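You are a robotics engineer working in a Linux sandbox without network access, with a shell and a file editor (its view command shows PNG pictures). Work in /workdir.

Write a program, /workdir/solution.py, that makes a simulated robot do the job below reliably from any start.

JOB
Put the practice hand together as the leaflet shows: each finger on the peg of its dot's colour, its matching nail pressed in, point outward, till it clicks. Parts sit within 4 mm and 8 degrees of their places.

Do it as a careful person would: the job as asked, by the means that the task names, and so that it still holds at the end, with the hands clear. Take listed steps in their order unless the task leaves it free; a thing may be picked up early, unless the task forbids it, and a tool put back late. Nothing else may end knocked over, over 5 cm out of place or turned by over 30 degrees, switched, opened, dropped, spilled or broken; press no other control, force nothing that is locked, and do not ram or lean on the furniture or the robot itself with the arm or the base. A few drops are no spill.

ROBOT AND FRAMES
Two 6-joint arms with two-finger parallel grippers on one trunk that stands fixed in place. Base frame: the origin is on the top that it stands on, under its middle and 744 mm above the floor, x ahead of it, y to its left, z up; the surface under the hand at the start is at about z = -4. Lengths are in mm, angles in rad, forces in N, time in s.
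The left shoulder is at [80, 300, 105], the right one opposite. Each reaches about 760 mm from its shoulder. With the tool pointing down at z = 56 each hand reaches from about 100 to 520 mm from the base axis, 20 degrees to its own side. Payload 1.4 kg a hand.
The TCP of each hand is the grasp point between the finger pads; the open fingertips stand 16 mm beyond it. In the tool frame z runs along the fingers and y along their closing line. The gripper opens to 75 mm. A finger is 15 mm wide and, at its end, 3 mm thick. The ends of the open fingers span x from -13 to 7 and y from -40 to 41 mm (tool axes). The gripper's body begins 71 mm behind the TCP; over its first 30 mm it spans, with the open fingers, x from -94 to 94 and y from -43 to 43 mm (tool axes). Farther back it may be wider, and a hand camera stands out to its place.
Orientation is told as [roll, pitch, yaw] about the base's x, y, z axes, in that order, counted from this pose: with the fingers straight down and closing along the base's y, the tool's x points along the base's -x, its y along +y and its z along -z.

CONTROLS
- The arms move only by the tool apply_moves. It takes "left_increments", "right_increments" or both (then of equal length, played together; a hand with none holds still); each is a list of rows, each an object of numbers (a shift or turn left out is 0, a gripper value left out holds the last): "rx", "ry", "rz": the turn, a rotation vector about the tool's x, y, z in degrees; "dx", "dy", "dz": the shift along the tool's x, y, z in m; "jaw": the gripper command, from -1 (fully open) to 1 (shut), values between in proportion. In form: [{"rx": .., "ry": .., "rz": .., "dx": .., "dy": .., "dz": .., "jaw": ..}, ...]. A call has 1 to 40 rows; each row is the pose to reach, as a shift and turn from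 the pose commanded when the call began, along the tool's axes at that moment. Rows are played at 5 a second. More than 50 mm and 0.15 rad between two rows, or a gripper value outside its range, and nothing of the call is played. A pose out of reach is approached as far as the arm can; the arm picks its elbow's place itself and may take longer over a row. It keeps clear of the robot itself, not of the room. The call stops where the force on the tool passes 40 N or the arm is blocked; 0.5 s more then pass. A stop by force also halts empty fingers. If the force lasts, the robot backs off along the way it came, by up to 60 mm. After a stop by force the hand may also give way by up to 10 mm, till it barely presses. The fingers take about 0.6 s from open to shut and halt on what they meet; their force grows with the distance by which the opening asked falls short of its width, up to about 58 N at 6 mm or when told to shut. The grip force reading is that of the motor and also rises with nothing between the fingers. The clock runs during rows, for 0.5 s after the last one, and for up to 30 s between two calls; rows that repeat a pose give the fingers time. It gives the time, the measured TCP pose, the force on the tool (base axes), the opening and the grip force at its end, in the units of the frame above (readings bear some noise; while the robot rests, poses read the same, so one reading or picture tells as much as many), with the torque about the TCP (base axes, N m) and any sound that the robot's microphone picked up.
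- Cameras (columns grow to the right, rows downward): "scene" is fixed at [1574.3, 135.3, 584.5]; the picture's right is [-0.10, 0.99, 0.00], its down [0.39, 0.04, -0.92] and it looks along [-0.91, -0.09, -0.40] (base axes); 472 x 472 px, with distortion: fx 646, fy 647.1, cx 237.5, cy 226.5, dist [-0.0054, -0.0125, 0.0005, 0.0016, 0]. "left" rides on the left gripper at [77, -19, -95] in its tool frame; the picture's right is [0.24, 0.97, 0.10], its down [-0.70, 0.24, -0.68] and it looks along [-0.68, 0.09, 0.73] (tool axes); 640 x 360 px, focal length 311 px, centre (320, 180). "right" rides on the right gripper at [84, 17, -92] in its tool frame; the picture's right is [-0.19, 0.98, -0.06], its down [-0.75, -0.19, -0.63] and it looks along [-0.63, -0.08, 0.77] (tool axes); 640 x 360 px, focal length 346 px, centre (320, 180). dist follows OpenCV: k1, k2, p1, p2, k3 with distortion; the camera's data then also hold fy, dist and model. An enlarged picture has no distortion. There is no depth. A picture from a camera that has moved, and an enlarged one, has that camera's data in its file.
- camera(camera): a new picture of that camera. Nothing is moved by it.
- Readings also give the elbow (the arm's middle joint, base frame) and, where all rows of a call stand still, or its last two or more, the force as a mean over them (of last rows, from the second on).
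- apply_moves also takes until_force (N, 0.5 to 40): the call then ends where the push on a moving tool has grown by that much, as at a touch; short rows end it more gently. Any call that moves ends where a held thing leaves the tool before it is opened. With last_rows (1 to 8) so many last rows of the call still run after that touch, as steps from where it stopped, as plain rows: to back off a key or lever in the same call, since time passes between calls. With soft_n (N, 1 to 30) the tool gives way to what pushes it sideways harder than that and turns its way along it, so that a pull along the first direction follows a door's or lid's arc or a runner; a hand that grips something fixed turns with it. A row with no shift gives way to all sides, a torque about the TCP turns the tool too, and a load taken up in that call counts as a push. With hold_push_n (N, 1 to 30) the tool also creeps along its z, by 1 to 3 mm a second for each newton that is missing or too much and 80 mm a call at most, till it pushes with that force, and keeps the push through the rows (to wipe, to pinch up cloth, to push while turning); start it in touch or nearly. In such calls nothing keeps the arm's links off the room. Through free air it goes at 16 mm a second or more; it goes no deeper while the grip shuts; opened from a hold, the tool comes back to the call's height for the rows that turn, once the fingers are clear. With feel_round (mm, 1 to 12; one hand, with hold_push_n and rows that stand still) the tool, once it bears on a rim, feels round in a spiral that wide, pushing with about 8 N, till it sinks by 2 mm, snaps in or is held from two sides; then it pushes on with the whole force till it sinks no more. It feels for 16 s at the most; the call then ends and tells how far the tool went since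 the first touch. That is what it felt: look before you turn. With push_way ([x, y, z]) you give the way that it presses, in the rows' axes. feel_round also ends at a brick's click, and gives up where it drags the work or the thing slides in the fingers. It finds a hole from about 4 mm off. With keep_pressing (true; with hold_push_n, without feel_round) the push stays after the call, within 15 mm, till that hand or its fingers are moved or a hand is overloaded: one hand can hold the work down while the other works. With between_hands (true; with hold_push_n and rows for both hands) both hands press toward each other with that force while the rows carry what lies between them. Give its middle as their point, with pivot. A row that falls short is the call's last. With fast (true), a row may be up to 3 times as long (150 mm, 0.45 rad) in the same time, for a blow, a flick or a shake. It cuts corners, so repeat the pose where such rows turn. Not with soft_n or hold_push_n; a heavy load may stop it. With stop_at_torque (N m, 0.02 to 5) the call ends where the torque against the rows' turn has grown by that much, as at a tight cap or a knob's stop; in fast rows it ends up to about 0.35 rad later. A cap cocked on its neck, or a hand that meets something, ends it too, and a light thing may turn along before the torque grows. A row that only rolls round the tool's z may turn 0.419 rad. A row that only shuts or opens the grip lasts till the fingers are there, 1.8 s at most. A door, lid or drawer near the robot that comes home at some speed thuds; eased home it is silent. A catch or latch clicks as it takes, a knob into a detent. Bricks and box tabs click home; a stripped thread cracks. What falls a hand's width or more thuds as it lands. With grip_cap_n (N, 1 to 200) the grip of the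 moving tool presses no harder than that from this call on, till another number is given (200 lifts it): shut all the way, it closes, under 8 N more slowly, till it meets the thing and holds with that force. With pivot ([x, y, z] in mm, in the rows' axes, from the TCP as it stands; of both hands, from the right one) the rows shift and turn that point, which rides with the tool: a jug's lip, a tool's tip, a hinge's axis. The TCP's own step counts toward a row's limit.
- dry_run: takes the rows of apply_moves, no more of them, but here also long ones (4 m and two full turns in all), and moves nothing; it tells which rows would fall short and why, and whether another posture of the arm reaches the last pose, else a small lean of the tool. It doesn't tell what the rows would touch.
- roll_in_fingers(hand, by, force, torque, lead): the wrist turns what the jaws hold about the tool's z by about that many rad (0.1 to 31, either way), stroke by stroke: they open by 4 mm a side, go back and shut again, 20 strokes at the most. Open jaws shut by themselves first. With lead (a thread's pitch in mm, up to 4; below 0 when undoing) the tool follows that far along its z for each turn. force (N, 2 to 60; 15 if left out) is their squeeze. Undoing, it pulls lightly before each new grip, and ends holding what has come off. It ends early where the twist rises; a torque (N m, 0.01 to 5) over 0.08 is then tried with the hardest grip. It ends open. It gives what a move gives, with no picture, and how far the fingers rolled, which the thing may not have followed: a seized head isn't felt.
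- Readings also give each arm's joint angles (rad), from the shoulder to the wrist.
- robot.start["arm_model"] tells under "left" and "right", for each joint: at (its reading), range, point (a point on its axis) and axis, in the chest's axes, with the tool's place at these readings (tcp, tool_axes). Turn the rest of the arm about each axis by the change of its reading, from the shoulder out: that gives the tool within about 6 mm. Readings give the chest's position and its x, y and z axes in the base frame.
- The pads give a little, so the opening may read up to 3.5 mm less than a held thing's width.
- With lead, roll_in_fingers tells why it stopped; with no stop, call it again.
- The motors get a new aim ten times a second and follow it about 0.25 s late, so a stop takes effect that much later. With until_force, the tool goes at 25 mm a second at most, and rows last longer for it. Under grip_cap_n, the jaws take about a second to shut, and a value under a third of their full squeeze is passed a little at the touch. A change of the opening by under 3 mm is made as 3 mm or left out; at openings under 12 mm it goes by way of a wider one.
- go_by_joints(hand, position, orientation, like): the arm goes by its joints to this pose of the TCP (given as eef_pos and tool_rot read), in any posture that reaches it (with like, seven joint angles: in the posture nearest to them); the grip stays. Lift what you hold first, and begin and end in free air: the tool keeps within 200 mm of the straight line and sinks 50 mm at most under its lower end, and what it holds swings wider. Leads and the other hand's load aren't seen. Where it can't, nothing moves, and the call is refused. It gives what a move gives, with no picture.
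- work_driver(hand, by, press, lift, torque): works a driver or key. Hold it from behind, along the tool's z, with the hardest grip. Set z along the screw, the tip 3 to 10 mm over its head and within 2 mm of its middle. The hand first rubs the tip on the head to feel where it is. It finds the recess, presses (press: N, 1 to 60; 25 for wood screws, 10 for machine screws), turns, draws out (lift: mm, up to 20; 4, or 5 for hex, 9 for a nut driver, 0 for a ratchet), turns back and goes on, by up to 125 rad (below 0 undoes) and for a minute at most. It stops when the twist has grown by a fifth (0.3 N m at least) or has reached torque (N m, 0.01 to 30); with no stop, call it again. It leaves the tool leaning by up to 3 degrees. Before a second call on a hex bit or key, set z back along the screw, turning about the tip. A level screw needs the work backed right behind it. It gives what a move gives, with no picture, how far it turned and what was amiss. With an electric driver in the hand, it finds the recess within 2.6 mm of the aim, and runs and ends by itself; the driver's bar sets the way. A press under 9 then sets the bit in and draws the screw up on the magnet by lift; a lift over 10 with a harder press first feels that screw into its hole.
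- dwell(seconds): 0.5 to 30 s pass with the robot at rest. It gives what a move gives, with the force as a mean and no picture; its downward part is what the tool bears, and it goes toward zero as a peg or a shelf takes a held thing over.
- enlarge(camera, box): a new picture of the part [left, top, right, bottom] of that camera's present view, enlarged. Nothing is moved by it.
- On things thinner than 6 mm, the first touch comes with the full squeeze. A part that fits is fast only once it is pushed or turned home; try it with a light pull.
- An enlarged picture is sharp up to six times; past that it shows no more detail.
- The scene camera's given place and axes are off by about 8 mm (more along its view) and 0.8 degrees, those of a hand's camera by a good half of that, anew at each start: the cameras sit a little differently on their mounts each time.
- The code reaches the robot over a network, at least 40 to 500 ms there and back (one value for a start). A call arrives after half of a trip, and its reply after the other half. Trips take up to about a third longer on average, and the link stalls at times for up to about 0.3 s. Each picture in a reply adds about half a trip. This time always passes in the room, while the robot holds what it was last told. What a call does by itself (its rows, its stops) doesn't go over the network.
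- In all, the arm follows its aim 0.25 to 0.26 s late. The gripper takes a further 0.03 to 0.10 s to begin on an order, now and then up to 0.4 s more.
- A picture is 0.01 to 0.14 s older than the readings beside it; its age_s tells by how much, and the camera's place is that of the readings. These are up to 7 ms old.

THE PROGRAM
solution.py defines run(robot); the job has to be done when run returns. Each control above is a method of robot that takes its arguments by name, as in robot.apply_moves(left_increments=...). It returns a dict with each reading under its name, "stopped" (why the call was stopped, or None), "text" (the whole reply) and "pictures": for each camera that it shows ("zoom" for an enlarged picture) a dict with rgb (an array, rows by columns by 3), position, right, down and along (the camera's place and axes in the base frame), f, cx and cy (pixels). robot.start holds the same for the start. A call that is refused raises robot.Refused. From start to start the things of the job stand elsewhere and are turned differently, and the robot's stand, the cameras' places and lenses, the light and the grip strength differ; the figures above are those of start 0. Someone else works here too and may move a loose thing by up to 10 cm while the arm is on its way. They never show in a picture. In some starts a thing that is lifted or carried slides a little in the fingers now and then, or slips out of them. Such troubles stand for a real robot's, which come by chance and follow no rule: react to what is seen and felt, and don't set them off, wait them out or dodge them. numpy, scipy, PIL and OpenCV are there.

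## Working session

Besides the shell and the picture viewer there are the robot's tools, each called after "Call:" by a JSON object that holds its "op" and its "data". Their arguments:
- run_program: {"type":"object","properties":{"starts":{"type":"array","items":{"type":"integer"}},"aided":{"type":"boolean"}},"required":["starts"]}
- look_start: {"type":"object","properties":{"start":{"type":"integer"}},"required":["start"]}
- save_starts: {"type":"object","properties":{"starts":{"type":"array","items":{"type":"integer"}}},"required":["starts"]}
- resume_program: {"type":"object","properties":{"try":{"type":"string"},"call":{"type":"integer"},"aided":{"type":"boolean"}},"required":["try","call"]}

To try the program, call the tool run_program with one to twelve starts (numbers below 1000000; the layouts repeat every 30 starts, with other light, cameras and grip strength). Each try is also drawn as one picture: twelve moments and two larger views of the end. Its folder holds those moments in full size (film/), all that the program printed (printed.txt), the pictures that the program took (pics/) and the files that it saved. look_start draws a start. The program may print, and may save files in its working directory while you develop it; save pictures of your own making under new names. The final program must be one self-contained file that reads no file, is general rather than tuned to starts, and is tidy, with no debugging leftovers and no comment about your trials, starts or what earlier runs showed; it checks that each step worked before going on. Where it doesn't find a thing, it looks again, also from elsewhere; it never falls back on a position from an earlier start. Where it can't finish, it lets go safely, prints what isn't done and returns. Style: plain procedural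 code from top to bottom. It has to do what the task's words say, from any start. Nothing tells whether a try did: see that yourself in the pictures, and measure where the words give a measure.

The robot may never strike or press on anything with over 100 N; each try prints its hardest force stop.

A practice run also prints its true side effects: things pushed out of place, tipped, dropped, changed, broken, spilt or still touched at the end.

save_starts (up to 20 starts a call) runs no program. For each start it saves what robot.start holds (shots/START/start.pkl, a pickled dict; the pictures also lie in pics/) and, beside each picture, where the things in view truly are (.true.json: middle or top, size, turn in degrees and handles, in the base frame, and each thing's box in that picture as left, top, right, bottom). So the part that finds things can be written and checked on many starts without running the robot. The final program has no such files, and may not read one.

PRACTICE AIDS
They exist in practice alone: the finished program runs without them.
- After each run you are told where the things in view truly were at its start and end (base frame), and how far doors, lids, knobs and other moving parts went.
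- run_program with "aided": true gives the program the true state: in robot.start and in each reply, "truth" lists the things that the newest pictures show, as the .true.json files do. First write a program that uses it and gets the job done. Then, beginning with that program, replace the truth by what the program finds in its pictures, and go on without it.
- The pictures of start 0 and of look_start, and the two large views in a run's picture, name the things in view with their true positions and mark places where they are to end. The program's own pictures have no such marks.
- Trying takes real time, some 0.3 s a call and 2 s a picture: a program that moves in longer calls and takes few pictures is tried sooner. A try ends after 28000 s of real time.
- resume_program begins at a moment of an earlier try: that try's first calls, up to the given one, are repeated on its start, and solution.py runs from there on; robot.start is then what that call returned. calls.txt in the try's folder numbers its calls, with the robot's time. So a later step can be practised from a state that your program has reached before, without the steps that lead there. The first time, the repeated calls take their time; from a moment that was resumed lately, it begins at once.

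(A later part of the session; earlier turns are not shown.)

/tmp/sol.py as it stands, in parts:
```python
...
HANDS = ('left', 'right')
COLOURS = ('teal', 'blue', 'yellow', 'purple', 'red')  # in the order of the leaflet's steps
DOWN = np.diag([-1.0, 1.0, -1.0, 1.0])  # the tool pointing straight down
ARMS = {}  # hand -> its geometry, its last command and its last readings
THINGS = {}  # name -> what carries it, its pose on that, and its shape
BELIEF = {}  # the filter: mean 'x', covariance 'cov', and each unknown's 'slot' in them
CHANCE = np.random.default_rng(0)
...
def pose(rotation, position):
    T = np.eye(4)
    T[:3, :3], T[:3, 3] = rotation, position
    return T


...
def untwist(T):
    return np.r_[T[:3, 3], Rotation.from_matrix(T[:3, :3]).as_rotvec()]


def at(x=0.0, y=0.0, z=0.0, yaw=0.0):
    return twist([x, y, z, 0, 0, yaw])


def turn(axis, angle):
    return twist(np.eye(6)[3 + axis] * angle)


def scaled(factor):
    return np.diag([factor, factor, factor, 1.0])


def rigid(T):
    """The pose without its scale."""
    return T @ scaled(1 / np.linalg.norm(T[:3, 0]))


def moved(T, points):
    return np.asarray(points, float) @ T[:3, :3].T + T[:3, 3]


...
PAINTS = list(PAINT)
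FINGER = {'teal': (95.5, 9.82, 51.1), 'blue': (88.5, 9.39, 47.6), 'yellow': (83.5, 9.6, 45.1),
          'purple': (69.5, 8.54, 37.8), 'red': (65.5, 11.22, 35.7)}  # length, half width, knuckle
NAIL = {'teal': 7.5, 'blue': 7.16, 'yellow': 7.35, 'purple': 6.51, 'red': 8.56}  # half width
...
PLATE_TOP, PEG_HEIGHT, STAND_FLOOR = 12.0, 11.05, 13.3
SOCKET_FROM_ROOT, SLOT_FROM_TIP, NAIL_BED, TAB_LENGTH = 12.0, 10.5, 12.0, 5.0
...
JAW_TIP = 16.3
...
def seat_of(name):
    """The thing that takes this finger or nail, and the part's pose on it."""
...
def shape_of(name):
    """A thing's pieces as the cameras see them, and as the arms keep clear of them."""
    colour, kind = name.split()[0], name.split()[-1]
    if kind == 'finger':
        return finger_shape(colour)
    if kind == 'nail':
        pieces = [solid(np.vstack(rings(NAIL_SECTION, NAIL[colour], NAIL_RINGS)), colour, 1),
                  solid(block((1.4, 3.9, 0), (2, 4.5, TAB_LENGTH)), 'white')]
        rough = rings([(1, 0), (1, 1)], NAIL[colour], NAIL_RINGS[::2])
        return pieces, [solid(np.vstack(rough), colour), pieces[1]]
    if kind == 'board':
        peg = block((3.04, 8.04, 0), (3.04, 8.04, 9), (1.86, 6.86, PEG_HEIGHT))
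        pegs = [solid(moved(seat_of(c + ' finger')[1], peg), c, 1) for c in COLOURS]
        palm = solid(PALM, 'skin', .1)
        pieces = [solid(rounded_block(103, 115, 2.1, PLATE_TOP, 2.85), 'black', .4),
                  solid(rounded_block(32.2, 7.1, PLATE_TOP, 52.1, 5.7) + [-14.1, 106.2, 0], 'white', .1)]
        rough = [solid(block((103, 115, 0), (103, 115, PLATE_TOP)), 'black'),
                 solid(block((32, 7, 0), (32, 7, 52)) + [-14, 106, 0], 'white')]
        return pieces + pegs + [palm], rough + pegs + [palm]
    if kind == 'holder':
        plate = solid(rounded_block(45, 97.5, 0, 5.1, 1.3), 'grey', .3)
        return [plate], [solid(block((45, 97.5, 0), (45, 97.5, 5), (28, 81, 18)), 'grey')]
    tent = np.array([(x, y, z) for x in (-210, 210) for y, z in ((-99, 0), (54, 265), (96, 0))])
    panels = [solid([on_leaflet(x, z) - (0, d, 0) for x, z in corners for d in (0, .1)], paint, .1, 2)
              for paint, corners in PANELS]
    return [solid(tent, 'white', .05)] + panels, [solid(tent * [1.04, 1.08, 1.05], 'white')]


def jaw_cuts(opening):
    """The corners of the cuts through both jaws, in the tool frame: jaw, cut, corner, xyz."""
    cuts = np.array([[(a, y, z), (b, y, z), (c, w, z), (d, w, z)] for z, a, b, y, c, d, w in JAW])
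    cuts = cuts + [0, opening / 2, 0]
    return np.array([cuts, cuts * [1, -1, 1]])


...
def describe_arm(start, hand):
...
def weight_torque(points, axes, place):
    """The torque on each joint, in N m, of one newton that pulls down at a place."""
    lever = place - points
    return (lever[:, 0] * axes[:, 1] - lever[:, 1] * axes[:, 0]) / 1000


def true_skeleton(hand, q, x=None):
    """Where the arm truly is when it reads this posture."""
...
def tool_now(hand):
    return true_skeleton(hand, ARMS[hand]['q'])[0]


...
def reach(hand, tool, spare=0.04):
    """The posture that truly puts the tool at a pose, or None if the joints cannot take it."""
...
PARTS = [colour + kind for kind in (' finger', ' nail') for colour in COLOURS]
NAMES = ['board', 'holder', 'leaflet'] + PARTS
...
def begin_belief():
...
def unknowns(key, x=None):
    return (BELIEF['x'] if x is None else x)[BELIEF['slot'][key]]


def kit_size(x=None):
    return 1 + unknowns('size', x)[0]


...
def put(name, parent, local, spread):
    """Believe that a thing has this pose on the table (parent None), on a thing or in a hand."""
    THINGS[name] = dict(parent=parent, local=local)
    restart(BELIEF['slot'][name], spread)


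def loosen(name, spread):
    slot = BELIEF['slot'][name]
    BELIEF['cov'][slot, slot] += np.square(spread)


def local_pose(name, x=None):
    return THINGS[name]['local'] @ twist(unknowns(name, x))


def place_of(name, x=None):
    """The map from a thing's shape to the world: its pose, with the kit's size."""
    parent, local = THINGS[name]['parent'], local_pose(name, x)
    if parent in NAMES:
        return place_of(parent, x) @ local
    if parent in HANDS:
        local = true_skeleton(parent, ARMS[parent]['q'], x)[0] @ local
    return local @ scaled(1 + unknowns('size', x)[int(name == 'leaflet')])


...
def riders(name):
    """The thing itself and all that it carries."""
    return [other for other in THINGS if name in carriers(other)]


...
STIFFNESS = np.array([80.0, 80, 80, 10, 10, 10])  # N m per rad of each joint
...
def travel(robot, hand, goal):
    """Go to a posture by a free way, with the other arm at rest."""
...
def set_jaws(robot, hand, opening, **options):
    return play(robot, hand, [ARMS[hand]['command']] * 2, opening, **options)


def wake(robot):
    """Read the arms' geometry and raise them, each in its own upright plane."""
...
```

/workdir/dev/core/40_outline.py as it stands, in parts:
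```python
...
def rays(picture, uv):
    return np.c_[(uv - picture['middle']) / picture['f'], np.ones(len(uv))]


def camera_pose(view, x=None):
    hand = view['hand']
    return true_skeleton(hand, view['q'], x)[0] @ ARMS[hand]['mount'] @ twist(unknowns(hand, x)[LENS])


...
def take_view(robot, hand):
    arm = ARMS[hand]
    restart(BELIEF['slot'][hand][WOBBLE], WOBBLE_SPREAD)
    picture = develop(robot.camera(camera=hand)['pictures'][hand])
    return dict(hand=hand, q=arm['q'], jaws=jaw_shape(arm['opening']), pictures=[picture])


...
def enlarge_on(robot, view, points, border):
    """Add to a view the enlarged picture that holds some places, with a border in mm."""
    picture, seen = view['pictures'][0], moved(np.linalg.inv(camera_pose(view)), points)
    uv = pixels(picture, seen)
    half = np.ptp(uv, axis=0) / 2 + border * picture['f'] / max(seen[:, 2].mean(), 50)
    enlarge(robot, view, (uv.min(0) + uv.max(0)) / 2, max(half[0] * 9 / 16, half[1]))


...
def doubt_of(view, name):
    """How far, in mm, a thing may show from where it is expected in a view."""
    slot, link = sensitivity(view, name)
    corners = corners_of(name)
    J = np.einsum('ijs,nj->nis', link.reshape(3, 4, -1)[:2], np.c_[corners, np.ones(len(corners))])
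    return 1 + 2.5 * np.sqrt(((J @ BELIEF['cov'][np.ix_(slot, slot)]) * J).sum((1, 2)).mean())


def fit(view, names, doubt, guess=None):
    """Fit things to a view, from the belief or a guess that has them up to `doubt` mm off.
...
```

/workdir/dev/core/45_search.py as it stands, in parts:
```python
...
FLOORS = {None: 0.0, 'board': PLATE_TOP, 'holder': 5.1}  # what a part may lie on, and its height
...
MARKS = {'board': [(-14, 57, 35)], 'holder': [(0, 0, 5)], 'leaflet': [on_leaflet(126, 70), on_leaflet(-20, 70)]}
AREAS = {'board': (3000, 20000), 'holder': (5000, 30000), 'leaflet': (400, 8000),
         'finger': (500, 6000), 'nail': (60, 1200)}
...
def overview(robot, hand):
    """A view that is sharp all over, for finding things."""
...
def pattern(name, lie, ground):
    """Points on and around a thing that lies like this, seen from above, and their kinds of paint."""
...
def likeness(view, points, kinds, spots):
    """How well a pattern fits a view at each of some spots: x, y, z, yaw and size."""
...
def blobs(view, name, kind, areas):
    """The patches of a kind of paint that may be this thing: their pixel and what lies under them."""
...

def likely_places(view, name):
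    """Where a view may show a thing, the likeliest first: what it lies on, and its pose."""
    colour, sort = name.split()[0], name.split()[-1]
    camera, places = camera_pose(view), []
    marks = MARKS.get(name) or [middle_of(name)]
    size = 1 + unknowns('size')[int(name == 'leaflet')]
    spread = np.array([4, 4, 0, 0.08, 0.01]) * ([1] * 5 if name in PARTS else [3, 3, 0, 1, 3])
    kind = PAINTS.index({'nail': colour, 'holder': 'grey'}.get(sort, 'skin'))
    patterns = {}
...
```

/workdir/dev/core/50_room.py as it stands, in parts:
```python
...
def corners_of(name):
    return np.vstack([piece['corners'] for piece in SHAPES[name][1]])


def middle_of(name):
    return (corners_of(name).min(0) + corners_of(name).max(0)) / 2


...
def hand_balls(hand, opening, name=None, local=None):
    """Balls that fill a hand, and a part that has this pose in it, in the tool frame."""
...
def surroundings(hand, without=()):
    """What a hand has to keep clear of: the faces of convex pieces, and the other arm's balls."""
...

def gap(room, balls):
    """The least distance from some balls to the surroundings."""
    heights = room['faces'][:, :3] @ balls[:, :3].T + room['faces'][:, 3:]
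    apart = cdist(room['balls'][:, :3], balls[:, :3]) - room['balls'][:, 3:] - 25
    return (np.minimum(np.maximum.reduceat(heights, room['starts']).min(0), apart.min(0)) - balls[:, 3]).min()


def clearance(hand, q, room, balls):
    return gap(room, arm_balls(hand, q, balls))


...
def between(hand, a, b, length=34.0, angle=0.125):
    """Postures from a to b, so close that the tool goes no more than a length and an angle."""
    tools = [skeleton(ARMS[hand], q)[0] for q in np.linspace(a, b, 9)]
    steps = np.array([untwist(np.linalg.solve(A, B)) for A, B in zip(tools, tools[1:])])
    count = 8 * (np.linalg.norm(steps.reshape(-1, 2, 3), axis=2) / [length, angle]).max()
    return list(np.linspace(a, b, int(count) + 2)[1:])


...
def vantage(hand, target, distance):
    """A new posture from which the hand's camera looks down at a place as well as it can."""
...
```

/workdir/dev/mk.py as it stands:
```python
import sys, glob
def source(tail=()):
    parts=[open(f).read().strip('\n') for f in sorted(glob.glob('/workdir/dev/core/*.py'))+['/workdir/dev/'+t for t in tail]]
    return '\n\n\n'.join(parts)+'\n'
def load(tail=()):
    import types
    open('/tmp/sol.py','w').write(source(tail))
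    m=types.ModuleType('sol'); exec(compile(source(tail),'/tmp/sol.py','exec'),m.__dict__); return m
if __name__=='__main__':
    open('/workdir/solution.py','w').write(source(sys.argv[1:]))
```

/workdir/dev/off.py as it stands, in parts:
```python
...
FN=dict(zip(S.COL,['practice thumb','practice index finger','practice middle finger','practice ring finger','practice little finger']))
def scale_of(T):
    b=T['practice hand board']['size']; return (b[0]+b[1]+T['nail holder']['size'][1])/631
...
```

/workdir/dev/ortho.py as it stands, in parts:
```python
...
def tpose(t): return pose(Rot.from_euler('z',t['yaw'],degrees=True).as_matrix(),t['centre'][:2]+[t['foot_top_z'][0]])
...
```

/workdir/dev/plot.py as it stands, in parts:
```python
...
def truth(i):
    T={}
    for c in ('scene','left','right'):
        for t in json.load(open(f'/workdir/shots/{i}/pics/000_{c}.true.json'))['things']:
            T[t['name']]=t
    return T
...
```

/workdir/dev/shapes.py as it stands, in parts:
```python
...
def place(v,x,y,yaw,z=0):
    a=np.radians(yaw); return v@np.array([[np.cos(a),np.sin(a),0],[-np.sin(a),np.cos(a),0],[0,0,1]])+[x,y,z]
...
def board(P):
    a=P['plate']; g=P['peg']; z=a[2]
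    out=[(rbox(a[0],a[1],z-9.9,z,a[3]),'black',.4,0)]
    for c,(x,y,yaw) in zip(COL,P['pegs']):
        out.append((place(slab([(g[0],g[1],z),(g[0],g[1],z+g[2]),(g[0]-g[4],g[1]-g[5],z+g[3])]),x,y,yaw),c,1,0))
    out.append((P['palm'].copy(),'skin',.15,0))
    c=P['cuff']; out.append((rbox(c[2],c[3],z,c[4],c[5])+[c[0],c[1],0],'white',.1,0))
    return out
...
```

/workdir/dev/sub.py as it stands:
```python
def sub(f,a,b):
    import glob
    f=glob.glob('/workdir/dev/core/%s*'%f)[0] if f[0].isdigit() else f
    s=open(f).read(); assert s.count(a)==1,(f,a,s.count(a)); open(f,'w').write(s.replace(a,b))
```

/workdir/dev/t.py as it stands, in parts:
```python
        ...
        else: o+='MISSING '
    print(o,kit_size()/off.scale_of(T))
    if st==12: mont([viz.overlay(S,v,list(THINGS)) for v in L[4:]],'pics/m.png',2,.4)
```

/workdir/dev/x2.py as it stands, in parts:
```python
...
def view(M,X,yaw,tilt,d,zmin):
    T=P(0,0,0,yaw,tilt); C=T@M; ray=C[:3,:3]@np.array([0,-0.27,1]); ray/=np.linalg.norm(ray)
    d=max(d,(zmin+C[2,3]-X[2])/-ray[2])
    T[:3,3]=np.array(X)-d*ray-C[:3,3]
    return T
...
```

View /workdir/pics/m.png

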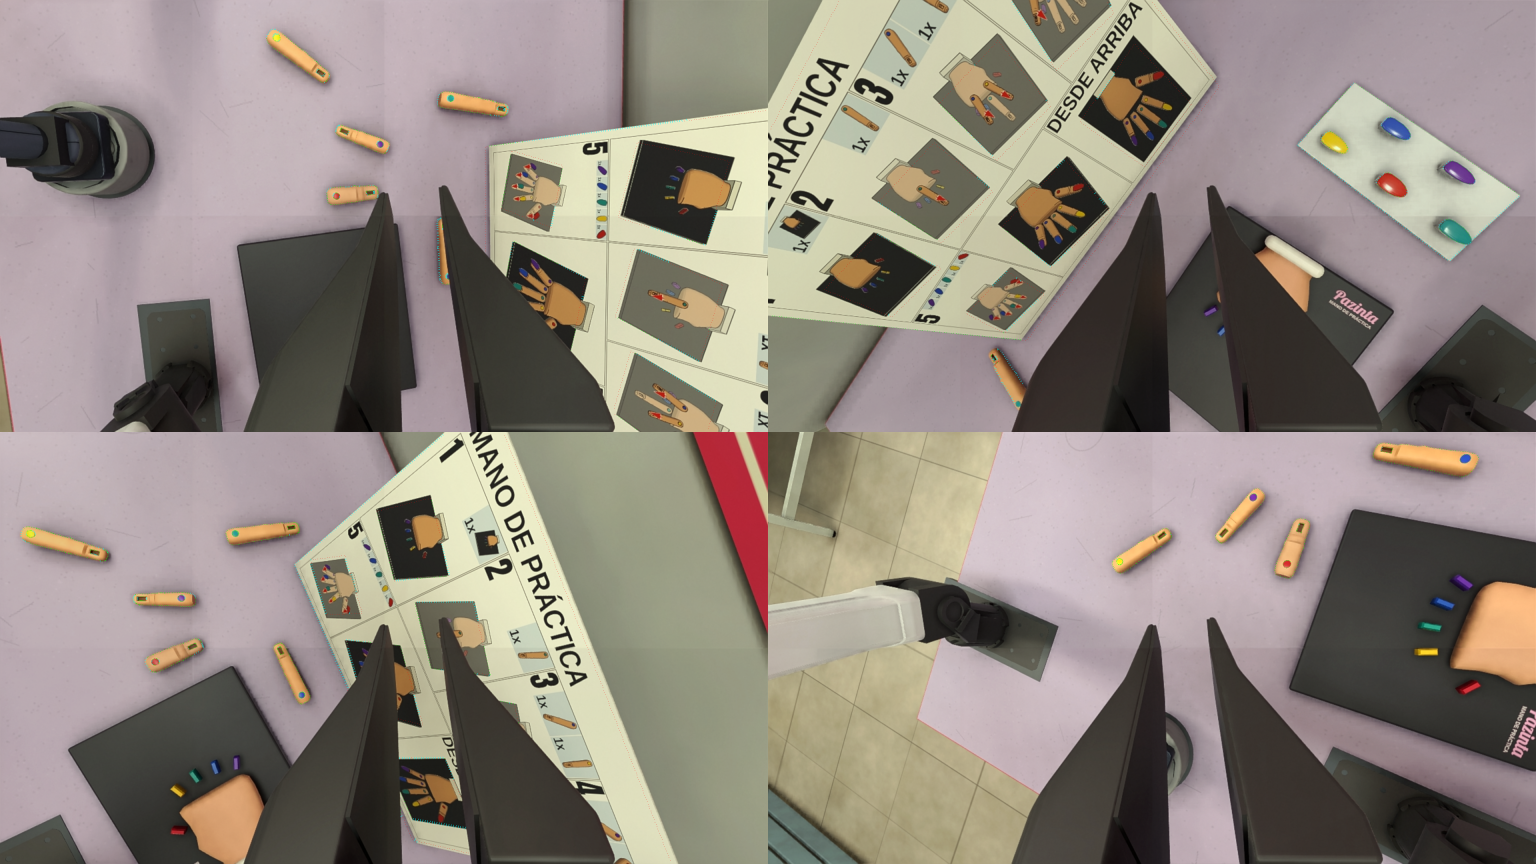

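```bash
cd /workdir && cat > /tmp/e.py <<'EOF'
import sys; sys.path.insert(0,'/workdir/dev')
from sub import sub
s=open('/workdir/dev/core/45_search.py').read()
sub('45',s[s.index("def likely_places"):],'''def best_spot(view, model, spots, spread):
    """Breed spots from those where a pattern fits best. Gives the best one and how well it fits."""
    for shrink in (1, 1, 1, 0.8, 0.6, 0.4, 0.3, 0.2, 0):
        scores = likeness(view, *model, spots)
        best = spots[np.argsort(-scores)[:5]]
        spots = np.vstack([best, CHANCE.normal(np.repeat(best, 20, axis=0), spread * shrink)])
        if scores.max() < 0.5 - 0.4 * shrink:
            break
    return best[0], scores.max()


def lies(name, parent):
    """The poses in which a thing may rest on a level top."""
    if name.endswith('nail'):
        return [at(z=STAND_FLOOR - FLOORS[parent])] if parent == 'holder' else [at(z=1) @ turn(0, 0.26)]
    return [np.eye(4)]


def likely_places(view, name):
    """Where a view may show a thing, the likeliest first: what it lies on, and its pose."""
    colour, sort = name.split()[0], name.split()[-1]
    camera, size = camera_pose(view), size_of(name)
    spread = np.array([4, 4, 0, 0.1, 0.01] if name in PARTS else [14, 14, 0, 0.1, 0.02])
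    kind = PAINTS.index({'nail': colour, 'holder': 'grey'}.get(sort, 'skin'))
    patches, places = blobs(view, name, kind, AREAS[sort]), []
    for parent, ground in dict.fromkeys(patch[1:] for patch in patches):
        for lie in lies(name, parent):
            model, marks = pattern(name, lie, ground), moved(lie, MARKS.get(name) or [middle_of(name)])
            for middle in (patch[0] for patch in patches if patch[1:] == (parent, ground)):
                way, spots = camera[:3, :3] @ rays(view['pictures'][0], middle[None])[0], []
                for mark, yaw in itertools.product(marks, np.arange(36) * np.pi / 18):
                    mark = moved(at(z=FLOORS[parent], yaw=yaw), mark) * size
                    x, y, _ = camera[:3, 3] + way * (mark[2] - camera[2, 3]) / way[2] - mark
                    spots.append([x, y, FLOORS[parent] * size, yaw, size])
                spot, score = best_spot(view, model, np.array(spots), spread)
                for flip in (0, np.pi) if name in PARTS else (0,):
                    places.append((score, parent, at(*spot[:4]) @ scaled(size) @ at(*marks[0], flip) @ at(*-marks[0]) @ lie))
    return [place[1:] for place in sorted(places, key=lambda place: -place[0])[:6] if place[0] > 0.58]


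def find(view, name):
    """Look for a thing all over a view, and believe the place that its outline fits best."""
    belief, things = dict(BELIEF), dict(THINGS)
    best = (0.7 if name in PARTS else 0.55), belief, things
    for parent, T in likely_places(view, name):
        BELIEF.update(x=belief['x'].copy(), cov=belief['cov'].copy())
        local = np.linalg.solve(place_of(parent), T) if parent else rigid(T)
        if not (name in THINGS and THINGS[name]['parent'] == parent
                and abs(moved(T - place_of(name), corners_of(name))).max() < doubt_of(view, name) + 2):
            put(name, parent, local, [60, 60, .2, .002, .002, .3])
        guess = BELIEF['x'].copy()
        guess[BELIEF['slot'][name]] = untwist(np.linalg.solve(THINGS[name]['local'], local))
        x, cov, shares = fit(view, [name], 5 if name in PARTS else 20, guess)
        if shares.get(name, 0) > best[0]:
            best = shares[name], dict(x=x, cov=cov), dict(THINGS)
        THINGS.clear()
        THINGS.update(things)
    BELIEF.update(best[1])
    THINGS.update(best[2])
    return best[2] is not things
''')
sub('30',"    return local @ scaled(1 + unknowns('size', x)[int(name == 'leaflet')])","    return local @ scaled(size_of(name, x))")
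sub('30','''def kit_size(x=None):
    return 1 + unknowns('size', x)[0]''','''def size_of(name, x=None):
    """The kit has one size, the leaflet another."""
    return 1 + unknowns('size', x)[int(name == 'leaflet')]''')
sub('50',"kit_size()","size_of(name)")
sub('20',"(28, 81, 18)","(40, 84, 23)")
sub('50','''def gap(room''','''def gap(room''')
EOF
python3 /tmp/e.py
cat > dev/core/60_plan.py <<'EOF'
# ---------------------------------------------------------------- choosing grips

HOVER = 40  # mm above a part or its seat, from where a hand looks and goes straight down


def width_of(name):
    colour, sort = name.split()
    return 2 * size_of(name) * (FINGER[colour][1] if sort == 'finger' else NAIL[colour])


def seat_pose(name):
    parent, local = seat_of(name)
    return rigid(place_of(parent) @ local)


def grips(name):
    """Ways to hold a part across its width: a cost, and the tool's pose on the part."""
    colour, sort = name.split()
    size, tips = size_of(name), jaw_cuts(width_of(name) + 8)[:, 0].reshape(-1, 3) - (0, 0, JAW_TIP)
    if sort == 'finger':
        places = [(0, -14, 10.5), (0.3, -22, 10), (3, 3, 10.5), (3, 28 - FINGER[colour][0], 7)]
        sides, lowest = np.arange(-3, 4) * 0.18, 3.0
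    else:
        places, sides, lowest = [(0, -2.5, 7.3)], [0], 4.6 * size
    for (cost, y, z), way, pitch, side in itertools.product(places, (-1, 1), np.arange(-5, 6) * 0.14, sides):
        tool = at(0, y * size, z * size) @ turn(1, side) @ turn(0, pitch) @ at(yaw=way * np.pi / 2) @ DOWN
        depth = min((moved(tool, tips)[:, 2].min() - lowest) / -tool[2, 2], 6)
        if depth > 0.5 or sort == 'nail':
            yield cost + 4 * pitch ** 2 + 4 * abs(side), tool @ at(z=depth - JAW_TIP)


def trouble(hand, tool, room, balls, spare):
    """How awkward it is to come straight down to a pose: 0 if not at all, inf if it cannot be done."""
    q, high = reach(hand, tool, 0.06), reach(hand, at(z=HOVER) @ tool, 0.06)
    if q is None or high is None:
        return np.inf
    free = min(clearance(hand, q, room, balls), clearance(hand, high, room, balls) - 3) - spare
    slack = abs(q[:, None] - ARMS[hand]['range']).min()
    return np.inf if free < -2 else max(-free, 0) + 4 * max(0.2 - slack, 0)


def free_spots(name, hands):
    """Poses for a part on the bare table between the things, the handiest first."""
    room = surroundings(hands[0], [name], -100)
    taken = [arm['foot'][:2] for arm in ARMS.values()] + BELIEF['table']
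    sides = ConvexHull(taken).equations
    spots = CHANCE.uniform(np.min(taken, axis=0), np.max(taken, axis=0), (1500, 2))
    spots = spots[(spots @ sides[:, :2].T + sides[:, 2]).max(1) < -40]
    cost = sum(abs(np.linalg.norm(spots - ARMS[hand]['foot'][:2], axis=1) - 340) ** 2 / 100 for hand in hands)
    cost += 0.1 * np.linalg.norm(spots - place_of(name)[:2, 3], axis=1)
    lie, corners = lies(name, None)[0], corners_of(name)
    for x, y in spots[np.argsort(cost)]:
        T = at(x, y, 0, CHANCE.uniform(-np.pi, np.pi)) @ lie
        if gap(room, np.c_[moved(T, corners), np.zeros(len(corners))]) > 35:
            yield T


def plan(name):
    """The hand and grip for a part, and the spot where it has to be set down on its way, if any."""
    here, seat, picks, seats, direct = rigid(place_of(name)), seat_pose(name), [], [], []
    rooms = {hand: surroundings(hand, [name] + ['holder'] * (THINGS[name]['parent'] == 'holder')) for hand in HANDS}
    wide = {hand: hand_balls(hand, width_of(name) + 8) for hand in HANDS}
    for hand in HANDS:
        narrow = hand_balls(hand, width_of(name) + 2)
        for cost, grip in grips(name):
            taking = trouble(hand, here @ grip, rooms[hand], wide[hand], 2.5)
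            giving = trouble(hand, seat @ grip, rooms[hand], narrow, 0.5) if cost < 2.5 else np.inf
            for options, extra in ((picks, taking), (seats, giving), (direct, taking + giving)):
                if extra < np.inf:
                    options.append((cost + extra, hand, grip))
    for options in (picks, seats, direct):
        options.sort(key=lambda option: option[0])
    if not (picks and seats):
        raise RuntimeError('no hand can reach the %s%s' % (name, "'s seat" if picks else ''))
    if direct and direct[0][0] < seats[0][0] + (1 if name.endswith('finger') else 2):
        return *direct[0][1:], None
    pairs = sorted(itertools.product(picks[:4], seats[:3]), key=lambda pair: pair[0][0] + pair[1][0])
    for pair in pairs + [[pick] for pick in picks[:4]]:
        for spot in itertools.islice(free_spots(name, [hand for _, hand, _ in pair]), 150):
            if all(trouble(hand, spot @ grip, rooms[hand], wide[hand], 2.5) < 0.2 for _, hand, grip in pair):
                return *pair[0][1:], spot
    raise RuntimeError('there is no room to set the %s down' % name)
EOF
cat > dev/gt.py <<'EOF'
import numpy as np, pickle
from plot import truth
import off
def names(S): return {'board':'practice hand board','holder':'nail holder','leaflet':'leaflet',**{c+' finger':off.FN[c] for c in S.COLOURS},**{c+' nail':c+' false nail' for c in S.COLOURS}}
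STAND = {'teal': (-23.42, -69.93), 'blue': (23.42, 38.12), 'yellow': (-23.42, 74.14),'purple': (23.42, -33.95), 'red': (-23.42, 2.1)}
def setup(S,st):
    s=pickle.load(open(f'/workdir/shots/{st}/start.pkl','rb')); S.begin_belief(); T=truth(st); sc=off.scale_of(T)
    if st==12: T['leaflet']=dict(centre=[578,-234,139],yaw=-91,size=[440,200,270],foot_top_z=[0,270])
    for h,o in zip(S.HANDS,(.2,-.2)):
        r=np.array([o,-.25,.95,1.55,0,0]); S.ARMS[h]=dict(S.describe_arm(s,h),rest=r,q=r,command=r,opening=18)
    S.BELIEF['x'][S.BELIEF['slot']['size']]=sc-1,(max(T['leaflet']['size'])/420-1 if 'leaflet' in T else 0); S.BELIEF['floor']=0
    for n,tn in names(S).items():
        if tn in T and 'nail' not in n:
            P=off.tpose(T[tn]); P[2,3]=0
            if 'finger' in n: P=P@S.at(0,(S.FINGER[n.split()[0]][0]/2-12)*sc)
            S.put(n,None,P,[0]*6)
    for c in S.COLOURS: S.put(c+' nail','holder',S.at(*STAND[c],13.3),[0]*6)
    S.BELIEF['table']=[p for n in S.THINGS for p in S.moved(S.place_of(n),S.corners_of(n))[:,:2]]
EOF
cat > dev/tp.py <<'EOF'
import mk,gt,time,sys,numpy as np
S=mk.load()
for st in map(int,sys.argv[1:]):
    gt.setup(S,st); o='%2d '%st; t=time.time()
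    for n in S.PARTS:
        w=''
        try:
            for k in range(4):
                if n not in S.THINGS: w='?'; break
                h,g,spot=S.plan(n); w+=h[0].upper()+'%d'%round(np.degrees(np.arccos(-g[2,2])))+('s' if abs(g[2,1])>.05 else '')
                if spot is None: w+='rt'[int(g[1,0]<0)]; break
                S.put(n,None,spot,[0]*6)
        except RuntimeError as e: w+='!'+str(e)[-4:]
        S.put(n,*S.seat_of(n),[0]*6); o+='%-10s'%w
    print(o,'%.0fs'%(time.time()-t),flush=True)
EOF
export OMP_NUM_THREADS=1; (python3 dev/tp.py $(seq 0 14) > /tmp/a.txt 2>&1 &  python3 dev/tp.py $(seq 15 29) > /tmp/b.txt 2>&1; wait); cat /tmp/a.txt /tmp/b.txt
```

```text
Traceback (most recent call last):
  File "/workdir/dev/tp.py", line 10, in <module>
    h,g,spot=S.plan(n); w+=h[0].upper()+'%d'%round(np.degrees(np.arccos(-g[2,2])))+('s' if abs(g[2,1])>.05 else '')
             ~~~~~~^^^
  File "/tmp/sol.py", line 1045, in plan
    for spot in itertools.islice(free_spots(name, [hand for _, hand, _ in pair]), 150):
                ~~~~~~~~~~~~~~~~^^^^^^^^^^^^^^^^^^^^^^^^^^^^^^^^^^^^^^^^^^^^^^^^^^^^^^
  File "/tmp/sol.py", line 1010, in free_spots
    room = surroundings(hands[0], [name], -100)
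TypeError: surroundings() takes from 1 to 2 positional arguments but 3 were given
Traceback (most recent call last):
  File "/workdir/dev/tp.py", line 10, in <module>
    h,g,spot=S.plan(n); w+=h[0].upper()+'%d'%round(np.degrees(np.arccos(-g[2,2])))+('s' if abs(g[2,1])>.05 else '')
             ~~~~~~^^^
  File "/tmp/sol.py", line 1045, in plan
    for spot in itertools.islice(free_spots(name, [hand for _, hand, _ in pair]), 150):
                ~~~~~~~~~~~~~~~~^^^^^^^^^^^^^^^^^^^^^^^^^^^^^^^^^^^^^^^^^^^^^^^^^^^^^^
  File "/tmp/sol.py", line 1010, in free_spots
    room = surroundings(hands[0], [name], -100)
TypeError: surroundings() takes from 1 to 2 positional arguments but 3 were given
```

```bash
cd /workdir && cat > /tmp/e.py <<'EOF'
import sys; sys.path.insert(0,'/workdir/dev')
from sub import sub
sub('50',"    faces.append(np.array([[0, 0, 1, -BELIEF['floor']]]))\n","")
sub('50',"    return dict(faces=np.vstack(faces), starts=np.cumsum([0] + [len(f) for f in faces[:-1]]), balls=balls)","    starts = np.cumsum([0] + [len(piece) for piece in faces[:-1]])\n    return dict(faces=np.vstack(faces), starts=starts, balls=balls, floor=BELIEF['floor'])")
sub('50',"    return (np.minimum(np.maximum.reduceat(heights, room['starts']).min(0), apart.min(0)) - balls[:, 3]).min()","    gaps = np.vstack([np.maximum.reduceat(heights, room['starts']), apart, balls[:, 2] - room['floor']])\n    return (gaps - balls[:, 3]).min()")
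sub('60',"surroundings(hands[0], [name], -100)","dict(surroundings(hands[0], [name]), floor=-np.inf)")
EOF
python3 /tmp/e.py
cat > dev/tp.sh <<'EOF'
export OMP_NUM_THREADS=1; (python3 dev/tp.py $(seq 0 14) > /tmp/a.txt 2>&1 &  python3 dev/tp.py $(seq 15 29) > /tmp/b.txt 2>&1; wait); cat /tmp/a.txt /tmp/b.txt
EOF
bash dev/tp.sh; wc -l dev/core/*
```

```text
 0 !nger     R24t      L24r      !nger     R32L0r    L0L16r    R0r       L0L16r    L0L0r     L0L8r      12s
 1 L0L0t     L8t       L0r       L0t       L16L0r    R0t       R0t       R0t       R0t       R0t        15s
 2 L0t       L0t       R10st     L0L0t     L10sr     R0t       R0t       R8t       R0L0t     R0t        12s
 3 L24R0t    R32R0t    L8R0r     !nger     R16r      R8r       R0R0t     R0r       L8t       R0r        16s
 4 L0t       R24r      L0r       L0L0t     L19sL0t   R0t       R0t       R0t       R0t       R0t        15s
 5 L16t      R0t       R13st     L0R0r     R0t       R0t       R0t       R0t       R0t       R0t        12s
 6 L0L0t     L0t       L0t       L0t       L10sr     R0t       R0t       R0t       R0L0t     R0t        11s
 7 L0r       L0r       L0r       L0r       L0t       R0L8r     R0R0r     R0L0r     R0t       L32t       10s
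 8 R10sR0t   L0t       L16t      L0t       R0t       R0t       R0t       R8t       R0t       R0t        12s
 9 L0r       L0L0r     L8r       L8t       R10sr     R0t       R0t       R0t       R0t       R0t        12s
10 R8r       R16r      R0L0r     R13sr     R8t       R8R16r    R32R16r   R32L0r    R16R16r   R16R0r     14s
11 L0L0t     L0L0t     L0L8t     L16L0t    R8t       R0t       R16t      R0t       R0L0t     R8t        18s
12 R24r      R0r       R8r       R0r       L0R8t     R8t       R16t      R8t       R16r      R16t       14s
13 R0t       L16t      L13sr     R0r       L0R0t     R0t       R0t       R0t       R0t       R0t        13s
14 R13st     R16t      L0t       L0t       L0r       R0t       R0t       R0t       R0t       R0t        11s
15 L8t       L24t      L0t       L0L0t     L8r       R0t       R0t       R0t       R0t       R0t        15s
16 L8R0r     L8t       L0r       L0R0r     R8L0t     R0R0r     R0R0r     R0L0r     R0R0r     R0L0t      17s
17 L0t       L0L0t     L0t       L0t       L0t       R0t       R0t       R0t       R0t       R0t        11s
18 L0L0t     L8t       R8t       ?         L10sr     R0t       R8t       R0t       L32t      R8t        8s
19 L0r       R24r      L0r       L0R0r     L13st     R0L8r     R0L8r     R0L0r     R8t       L16t       14s
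20 L0t       L0t       L8t       L0t       L8r       R0t       R0t       R0t       R0t       R0t        10s
21 L0R0t     L8r       L0R0r     L0r       L8r       R0t       R0t       R8t       R0t       R0t        12s
22 R0t       L0L0t     L0r       L0t       L13sr     R0t       R0t       R0t       R0t       R0t        10s
23 L0t       L0t       L16r      R10st     L8t       L0t       R0L0t     R0t       R0L0t     L0r        10s
24 L8r       L8r       R0t       R0t       L0R0t     R0t       R0t       R8t       R0t       R0t        11s
25 L0t       R8t       L0r       L0t       R8t       R0t       R0t       R0t       R8t       R0t        9s
26 R16t      L0t       L0L0t     L0L0t     L0r       L8t       L32t      R8t       L16t      R8t        13s
27 !nger     R40R0r    R26sR0r   L16R0r    R16t      L8t       R8r       R0r       R8r       R0r        15s
28 L0t       L0r       L8t       R24r      L10st     L0t       L16t      L16t      L0t       L0t        11s
29 L0r       L0r       L8r       L0r       L8L16r    R0t       R0t       R0t       R0t       R0L24r     12s
   72 dev/core/10_base.py
  133 dev/core/20_shapes.py
  174 dev/core/30_arm.py
  212 dev/core/40_outline.py
  159 dev/core/45_search.py
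  140 dev/core/50_room.py
   69 dev/core/55_move.py
   82 dev/core/60_plan.py
 1041 total
```

```bash
cd /workdir && cat > dev/core/70_look.py <<'EOF'
# ---------------------------------------------------------------- looking

LOOKOUTS = [(340, 0), (320, 280), (580, 80), (130, 80), (520, 330), (200, 420), (720, 150)]  # x, y to its side


def look(robot, hand, names, places):
    """Measure things from where the hand is, most sharply around some places."""
    view = take_view(robot, hand)
    enlarge_on(robot, view, places, 12)
    return measure(view, names)


def outline_of(name):
    return moved(place_of(name), corners_of(name))


def look_around(robot, hand, target, distance, names):
    """Look at a place from a new side. Gives the names of the things that were seen."""
    travel(robot, hand, vantage(hand, np.array(target, float), distance))
    view, seen = overview(robot, hand), []
    for name in names:
        if name in THINGS and doubt_of(view, name) < 12 and measure(view, [name]) or find(view, name):
            seen.append(name)
    return seen


def survey(robot):
    """Find the things from high above, then let each arm take its bearings on the board."""
    wanted, sightings = NAMES[:-len(COLOURS)], dict.fromkeys(HANDS, 0)
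    for round_ in range(8):
        for hand, side in zip(HANDS, (1, -1)):
            for k in (2 * round_, 2 * round_ + 1):
                if sightings[hand] < 4 or not all(name in THINGS for name in wanted):
                    x, y = LOOKOUTS[k % len(LOOKOUTS)]
                    sightings[hand] += len(look_around(robot, hand, (x, side * y, 0), 520, wanted))
    if 'board' not in THINGS:
        raise RuntimeError('the board is nowhere to be seen')
    BELIEF['floor'] = 0
    for hand, distance in itertools.product(HANDS[::-1], (340, 260)):
        look_around(robot, hand, place_of('board')[:3, 3], distance, wanted)
    BELIEF['table'] = [corner[:2] for name in THINGS for corner in outline_of(name)]


def find_again(robot, hand, name):
    """Look for a thing that is not where it was believed: first close by, then all over the table."""
    sought = ['holder'] * name.endswith('nail') + [name]
    known = [other for other in sought if other in THINGS]
    tries = [(hand, place_of(known[-1])[:3, 3] * [1, 1, 0], far) for far in (260, 330, 420) if known]
    tries += [(side, (x, y * sign, 0), 450) for side, sign in zip(HANDS, (1, -1)) for x, y in LOOKOUTS[:5]]
    for side, target, distance in tries:
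        if name in look_around(robot, side, target, distance, sought):
            return
    raise RuntimeError('the %s is nowhere to be seen' % name)
EOF
cat > dev/core/80_work.py <<'EOF'
# ---------------------------------------------------------------- picking and fitting

def aim(hand, tool):
    q = reach(hand, tool, 0.015)
    if q is None:
        raise RuntimeError('a place is out of the %s arm\'s reach' % hand)
    return q


def lower(robot, hand, goal, heights):
    """Come down over a pose in steps, each making up for what the joints lagged in the last."""
    arm = ARMS[hand]
    for height in heights:
        play(robot, hand, between(hand, arm['command'], aim(hand, at(z=height) @ goal) + arm['lag'], 10))
        arm['lag'] = np.clip(0.4 * arm['lag'] + 0.6 * (arm['command'] - arm['q']), -0.03, 0.03)


def press(robot, hand, goal, place, force):
    """Command the joints past a pose by as much as it takes to push straight down at a place."""
    arm, q = ARMS[hand], aim(hand, goal)
    lean = force * weight_torque(*true_skeleton(hand, q)[1:], place) / STIFFNESS
    steps = between(hand, arm['command'], q + arm['lag'] + lean, 3 + force / 4)
    return play(robot, hand, steps + steps[-1:])


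def rise(robot, hand, height=HOVER):
    play(robot, hand, between(hand, ARMS[hand]['command'], aim(hand, at(z=height) @ tool_now(hand)), 12))


def pick(robot, hand, name, grip):
    set_jaws(robot, hand, width_of(name) + 8)
    travel(robot, hand, aim(hand, at(z=HOVER) @ rigid(place_of(name)) @ grip))
    for heights in ((22, 16), (8, 3, 0)):
        loosen(name, [1.5, 1.5, 0, 0, 0, 0.03])
        if not look(robot, hand, [name], outline_of(name)):
            raise RuntimeError('the %s is not where it was' % name)
        lower(robot, hand, rigid(place_of(name)) @ grip, heights)
    set_jaws(robot, hand, 0)
    put(name, hand, np.linalg.solve(tool_now(hand), rigid(place_of(name))), [1, 1, 1, .05, .1, .05])
    rise(robot, hand)
    look(robot, hand, [name], outline_of(name))


def insert(robot, hand, name):
    def goal():
        return seat_pose(name) @ np.linalg.inv(local_pose(name))
    rim = size_of(name) * (PEG_HEIGHT if name.endswith('finger') else TAB_LENGTH)
    travel(robot, hand, aim(hand, at(z=HOVER) @ goal()))
    for heights in ((rim + 16, rim + 10), (rim + 6, rim + 3, rim + 0.5)):
        loosen('board', [1, 1, 0, 0, 0, 0.01])
        loosen(name, [.3, .3, .3, .01, .01, .01])
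        look(robot, hand, [name] + riders('board'), np.vstack([outline_of(name), seat_pose(name)[:3, 3]]))
        lower(robot, hand, goal(), heights)
    for force in (0, 4, 10, 18, 27, 1):
        press(robot, hand, goal(), seat_pose(name)[:3, 3], force)
    set_jaws(robot, hand, width_of(name) + 3)
    put(name, *seat_of(name), [1, 1, 2, .05, .05, .03])
    rise(robot, hand)
    set_jaws(robot, hand, 50)
    look(robot, hand, riders('board'), outline_of(name))
EOF
cat > dev/t_rec.py <<'EOF'
import pickle, time, traceback
_REC=dict(n=0,truth={},calls=[],snaps=[],clock=0)
_LOG=open('log.txt','w')
np.set_printoptions(precision=2,suppress=True,linewidth=220)
def log(*a): print('%4d %6.1f'%(_REC['n'],_REC['clock']),*a,file=_LOG,flush=True)
class _Rec:
    def __init__(s,r):
        s.r=r; s.start=r.start; s.Refused=r.Refused
        for t in r.start.get('truth',[]): _REC['truth'][t['name']]=dict(t,n=0)
    def __getattr__(s,k):
        def call(**kw):
            _REC['n']+=1; r=getattr(s.r,k)(**kw); _REC['clock']=r.get('clock',_REC['clock'])
            for t in r.get('truth') or []: _REC['truth'][t['name']]=dict(t,n=_REC['n'])
            for c,p in r.get('pictures',{}).items(): p['file']='%03d_%s.png'%(_REC['n'],c)
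            _REC['calls'].append((_REC['n'],k,kw,{a:b for a,b in r.items() if a!='pictures'}))
            extra=[l for l in r['text'].split('\n') if k in('apply_moves','dwell','go_by_joints') and l.strip() and not l.startswith(('left_','right_','clock','chest','head'))]
            if extra or r['stopped']: log('TEXT',extra,r['stopped'])
            return r
        return call
_develop,_sharpen,_measure,_find,_fit,_play=develop,sharpen,measure,find,fit,play
def develop(p): return dict(_develop(p),file=p.get('file'))
def _strip(ps): return [{k:v for k,v in p.items() if k!='rgb'} for p in ps]
def sharpen(v): v['tiles']=_strip(v['pictures']); return _sharpen(v)
def _snap(kind,v,args):
    _REC['snaps'].append(dict(n=_REC['n'],kind=kind,args=args,truth=dict(_REC['truth']),state=pickle.dumps((ARMS,THINGS,BELIEF)),
        view=dict(hand=v['hand'],q=v['q'],jaws=v['jaws'],pictures=v.get('tiles') or _strip(v['pictures']),big='tiles' in v)))
def d6(T): return untwist(T)*[1,1,1,57.3,57.3,57.3]
def fit(*a,**k):
    r=_fit(*a,**k); _REC['sh']={**_REC.get('sh',{}),**r[2]}; return r
def _sh(): return ' '.join('%s:%d'%(n[:2]+n.split()[-1][0],100*s) for n,s in _REC['sh'].items())
def measure(v,names,*a,**k):
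    _snap('measure',v,(list(names),a,k)); _REC['sh']={}; n=names[0]; C=camera_pose(v); P=local_pose(n) if n in THINGS else None
    r=_measure(v,names,*a,**k)
    if 'tiles' not in v or _REC['sh']: log('  measure',v['hand'][0],_sh(),'' if n in r else 'NOT '+n,'cam',d6(np.linalg.inv(C)@camera_pose(v))[:3].round(1),'' if P is None else d6(np.linalg.inv(P)@local_pose(n)).round(1))
    return r
def find(v,name,*a,**k):
    _snap('find',v,name); _REC['sh']={}; r=_find(v,name,*a,**k)
    if r or _REC['sh']: log('  find',v['hand'][0],name,r,_sh(),(THINGS[name]['parent'],d6(rigid(place_of(name))).round()) if r else '')
    return r
def play(robot,hand,postures,*a,**k):
    try: return _play(robot,hand,postures,*a,**k)
    finally:
        if _REC['calls']: _REC['calls'][-1][3].update(hand=hand,cmd=postures[-1],q=ARMS[hand]['q'],tool=tool_now(hand))
def _save():
    pickle.dump({k:_REC[k] for k in('calls','snaps')},open('trace.pkl','wb'))
EOF
cat > dev/t_ins.py <<'EOF'
_lower,_press=lower,press
def err(hand,goal,h=0):
    T=tool_now(hand); return (moved(T,(0,0,14))-moved(goal,(0,0,14))-[0,0,h]).round(1),d6(np.linalg.inv(goal)@T)[3:].round(1)
def lower(robot,hand,goal,heights):
    for h in heights:
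        _lower(robot,hand,goal,[h]); a=ARMS[hand]; log('  lower %.1f'%h,*err(hand,goal,h),'lag',((a['command']-a['q'])*1000).round())
def press(robot,hand,goal,place,force):
    r=_press(robot,hand,goal,place,force); log('  press',force,*err(hand,goal),'F',r.get(hand+'_mean force'),r[hand+'_grip_width']); return r
def run(robot):
    robot=_Rec(robot)
    try:
        wake(robot)
        for a in ARMS.values(): a['lag']=np.array([0,4,5,-5.5,0,0])/1000
        survey(robot)
        for name in ('teal finger','blue finger','teal nail','blue nail'):
            if name not in THINGS: look_around(robot,'right',place_of('holder')[:3,3],260,['holder']+PARTS[5:])
            hand,grip,spot=plan(name); log(name,hand,d6(grip@DOWN),spot is None)
            if spot is None:
                pick(robot,hand,name,grip); insert(robot,hand,name)
        travel(robot,hand,ARMS[hand]['rest'])
    except Exception: log(traceback.format_exc())
    _save()
EOF
python3 dev/mk.py t_rec.py t_ins.py
```

```text
(no output)
```

Call:
{"op": "run_program", "data": {"starts": [20,29], "aided": true}}

```text
start 20: the program ran to its end; ended at 322 s after 313 calls; force stops 0; side effects: none; picture: runs/013_start20/film.png
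truly, at the start (base frame, mm): practice hand board middle [323.0, -10.0, 21.0], turned -85.0 degrees; practice thumb middle [297.0, 204.0, 6.0], turned 120.0 degrees; practice index finger middle [399.0, 178.0, 6.0], turned -96.0 degrees; practice middle finger middle [154.0, -1.0, 6.0], turned 175.0 degrees; practice ring finger middle [348.0, 309.0, 6.0], turned -6.0 degrees; practice little finger middle [158.0, 146.0, 6.0], turned 178.0 degrees; yellow false nail middle [385.0, -185.0, 14.0], turned -95.0 degrees; blue false nail middle [347.0, -225.0, 14.0], turned -95.0 degrees; nail holder middle [320.0, -201.0, 5.0], turned -95.0 degrees; leaflet middle [574.0, 37.0, 136.0], turned -84.0 degrees
truly, at the end (base frame, mm): practice hand board middle [323.0, -11.0, 21.0], turned -85.0 degrees; practice thumb middle [297.0, 204.0, 6.0], turned 120.0 degrees; practice index finger middle [399.0, 178.0, 6.0], turned -96.0 degrees; practice middle finger middle [279.0, -16.0, 18.0], turned -79.0 degrees; practice ring finger middle [283.0, 16.0, 18.0], turned -95.0 degrees; practice little finger middle [158.0, 146.0, 6.0], turned 178.0 degrees; yellow false nail middle [384.0, -186.0, 14.0], turned -96.0 degrees; teal false nail middle [239.0, -24.0, 19.0], turned -80.0 degrees; blue false nail middle [245.0, 19.0, 19.0], turned -95.0 degrees; nail holder middle [319.0, -202.0, 5.0], turned -95.0 degrees

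start 29: the program ran to its end; ended at 280 s after 267 calls; force stops 0; side effects: none; picture: runs/013_start29/film.png
truly, at the start (base frame, mm): practice hand board middle [387.0, 5.0, 18.0], turned -25.0 degrees; practice thumb middle [198.0, 289.0, 3.0], turned -89.0 degrees; practice index finger middle [423.0, 355.0, 3.0], turned 68.0 degrees; practice middle finger middle [469.0, 184.0, 3.0], turned 162.0 degrees; practice ring finger middle [296.0, 162.0, 3.0], turned -26.0 degrees; practice little finger middle [386.0, 233.0, 3.0], turned 28.0 degrees; red false nail middle [367.0, -174.0, 10.0], turned -104.0 degrees; yellow false nail middle [433.0, -191.0, 10.0], turned -104.0 degrees; teal false nail middle [301.0, -157.0, 10.0], turned -104.0 degrees; blue false nail middle [389.0, -225.0, 10.0], turned -104.0 degrees; nail holder middle [366.0, -196.0, 2.0], turned -104.0 degrees; leaflet middle [634.0, -48.0, 124.0], turned -89.0 degrees
truly, at the end (base frame, mm): practice hand board middle [387.0, 5.0, 18.0], turned -25.0 degrees; practice thumb middle [198.0, 289.0, 3.0], turned -89.0 degrees; practice index finger middle [423.0, 355.0, 3.0], turned 68.0 degrees; practice middle finger middle [370.0, -35.0, 14.0], turned -20.0 degrees; practice ring finger middle [344.0, -17.0, 14.0], turned -34.0 degrees; practice little finger middle [386.0, 233.0, 3.0], turned 28.0 degrees; red false nail middle [367.0, -174.0, 10.0], turned -104.0 degrees; yellow false nail middle [433.0, -191.0, 10.0], turned -104.0 degrees; teal false nail middle [301.0, -157.0, 10.0], turned -104.0 degrees; blue false nail middle [389.0, -225.0, 10.0], turned -104.0 degrees; purple false nail middle [323.0, -209.0, 10.0], turned -104.0 degrees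; nail holder middle [366.0, -196.0, 2.0], turned -104.0 degrees; leaflet middle [634.0, -48.0, 124.0], turned -89.0 degrees
```

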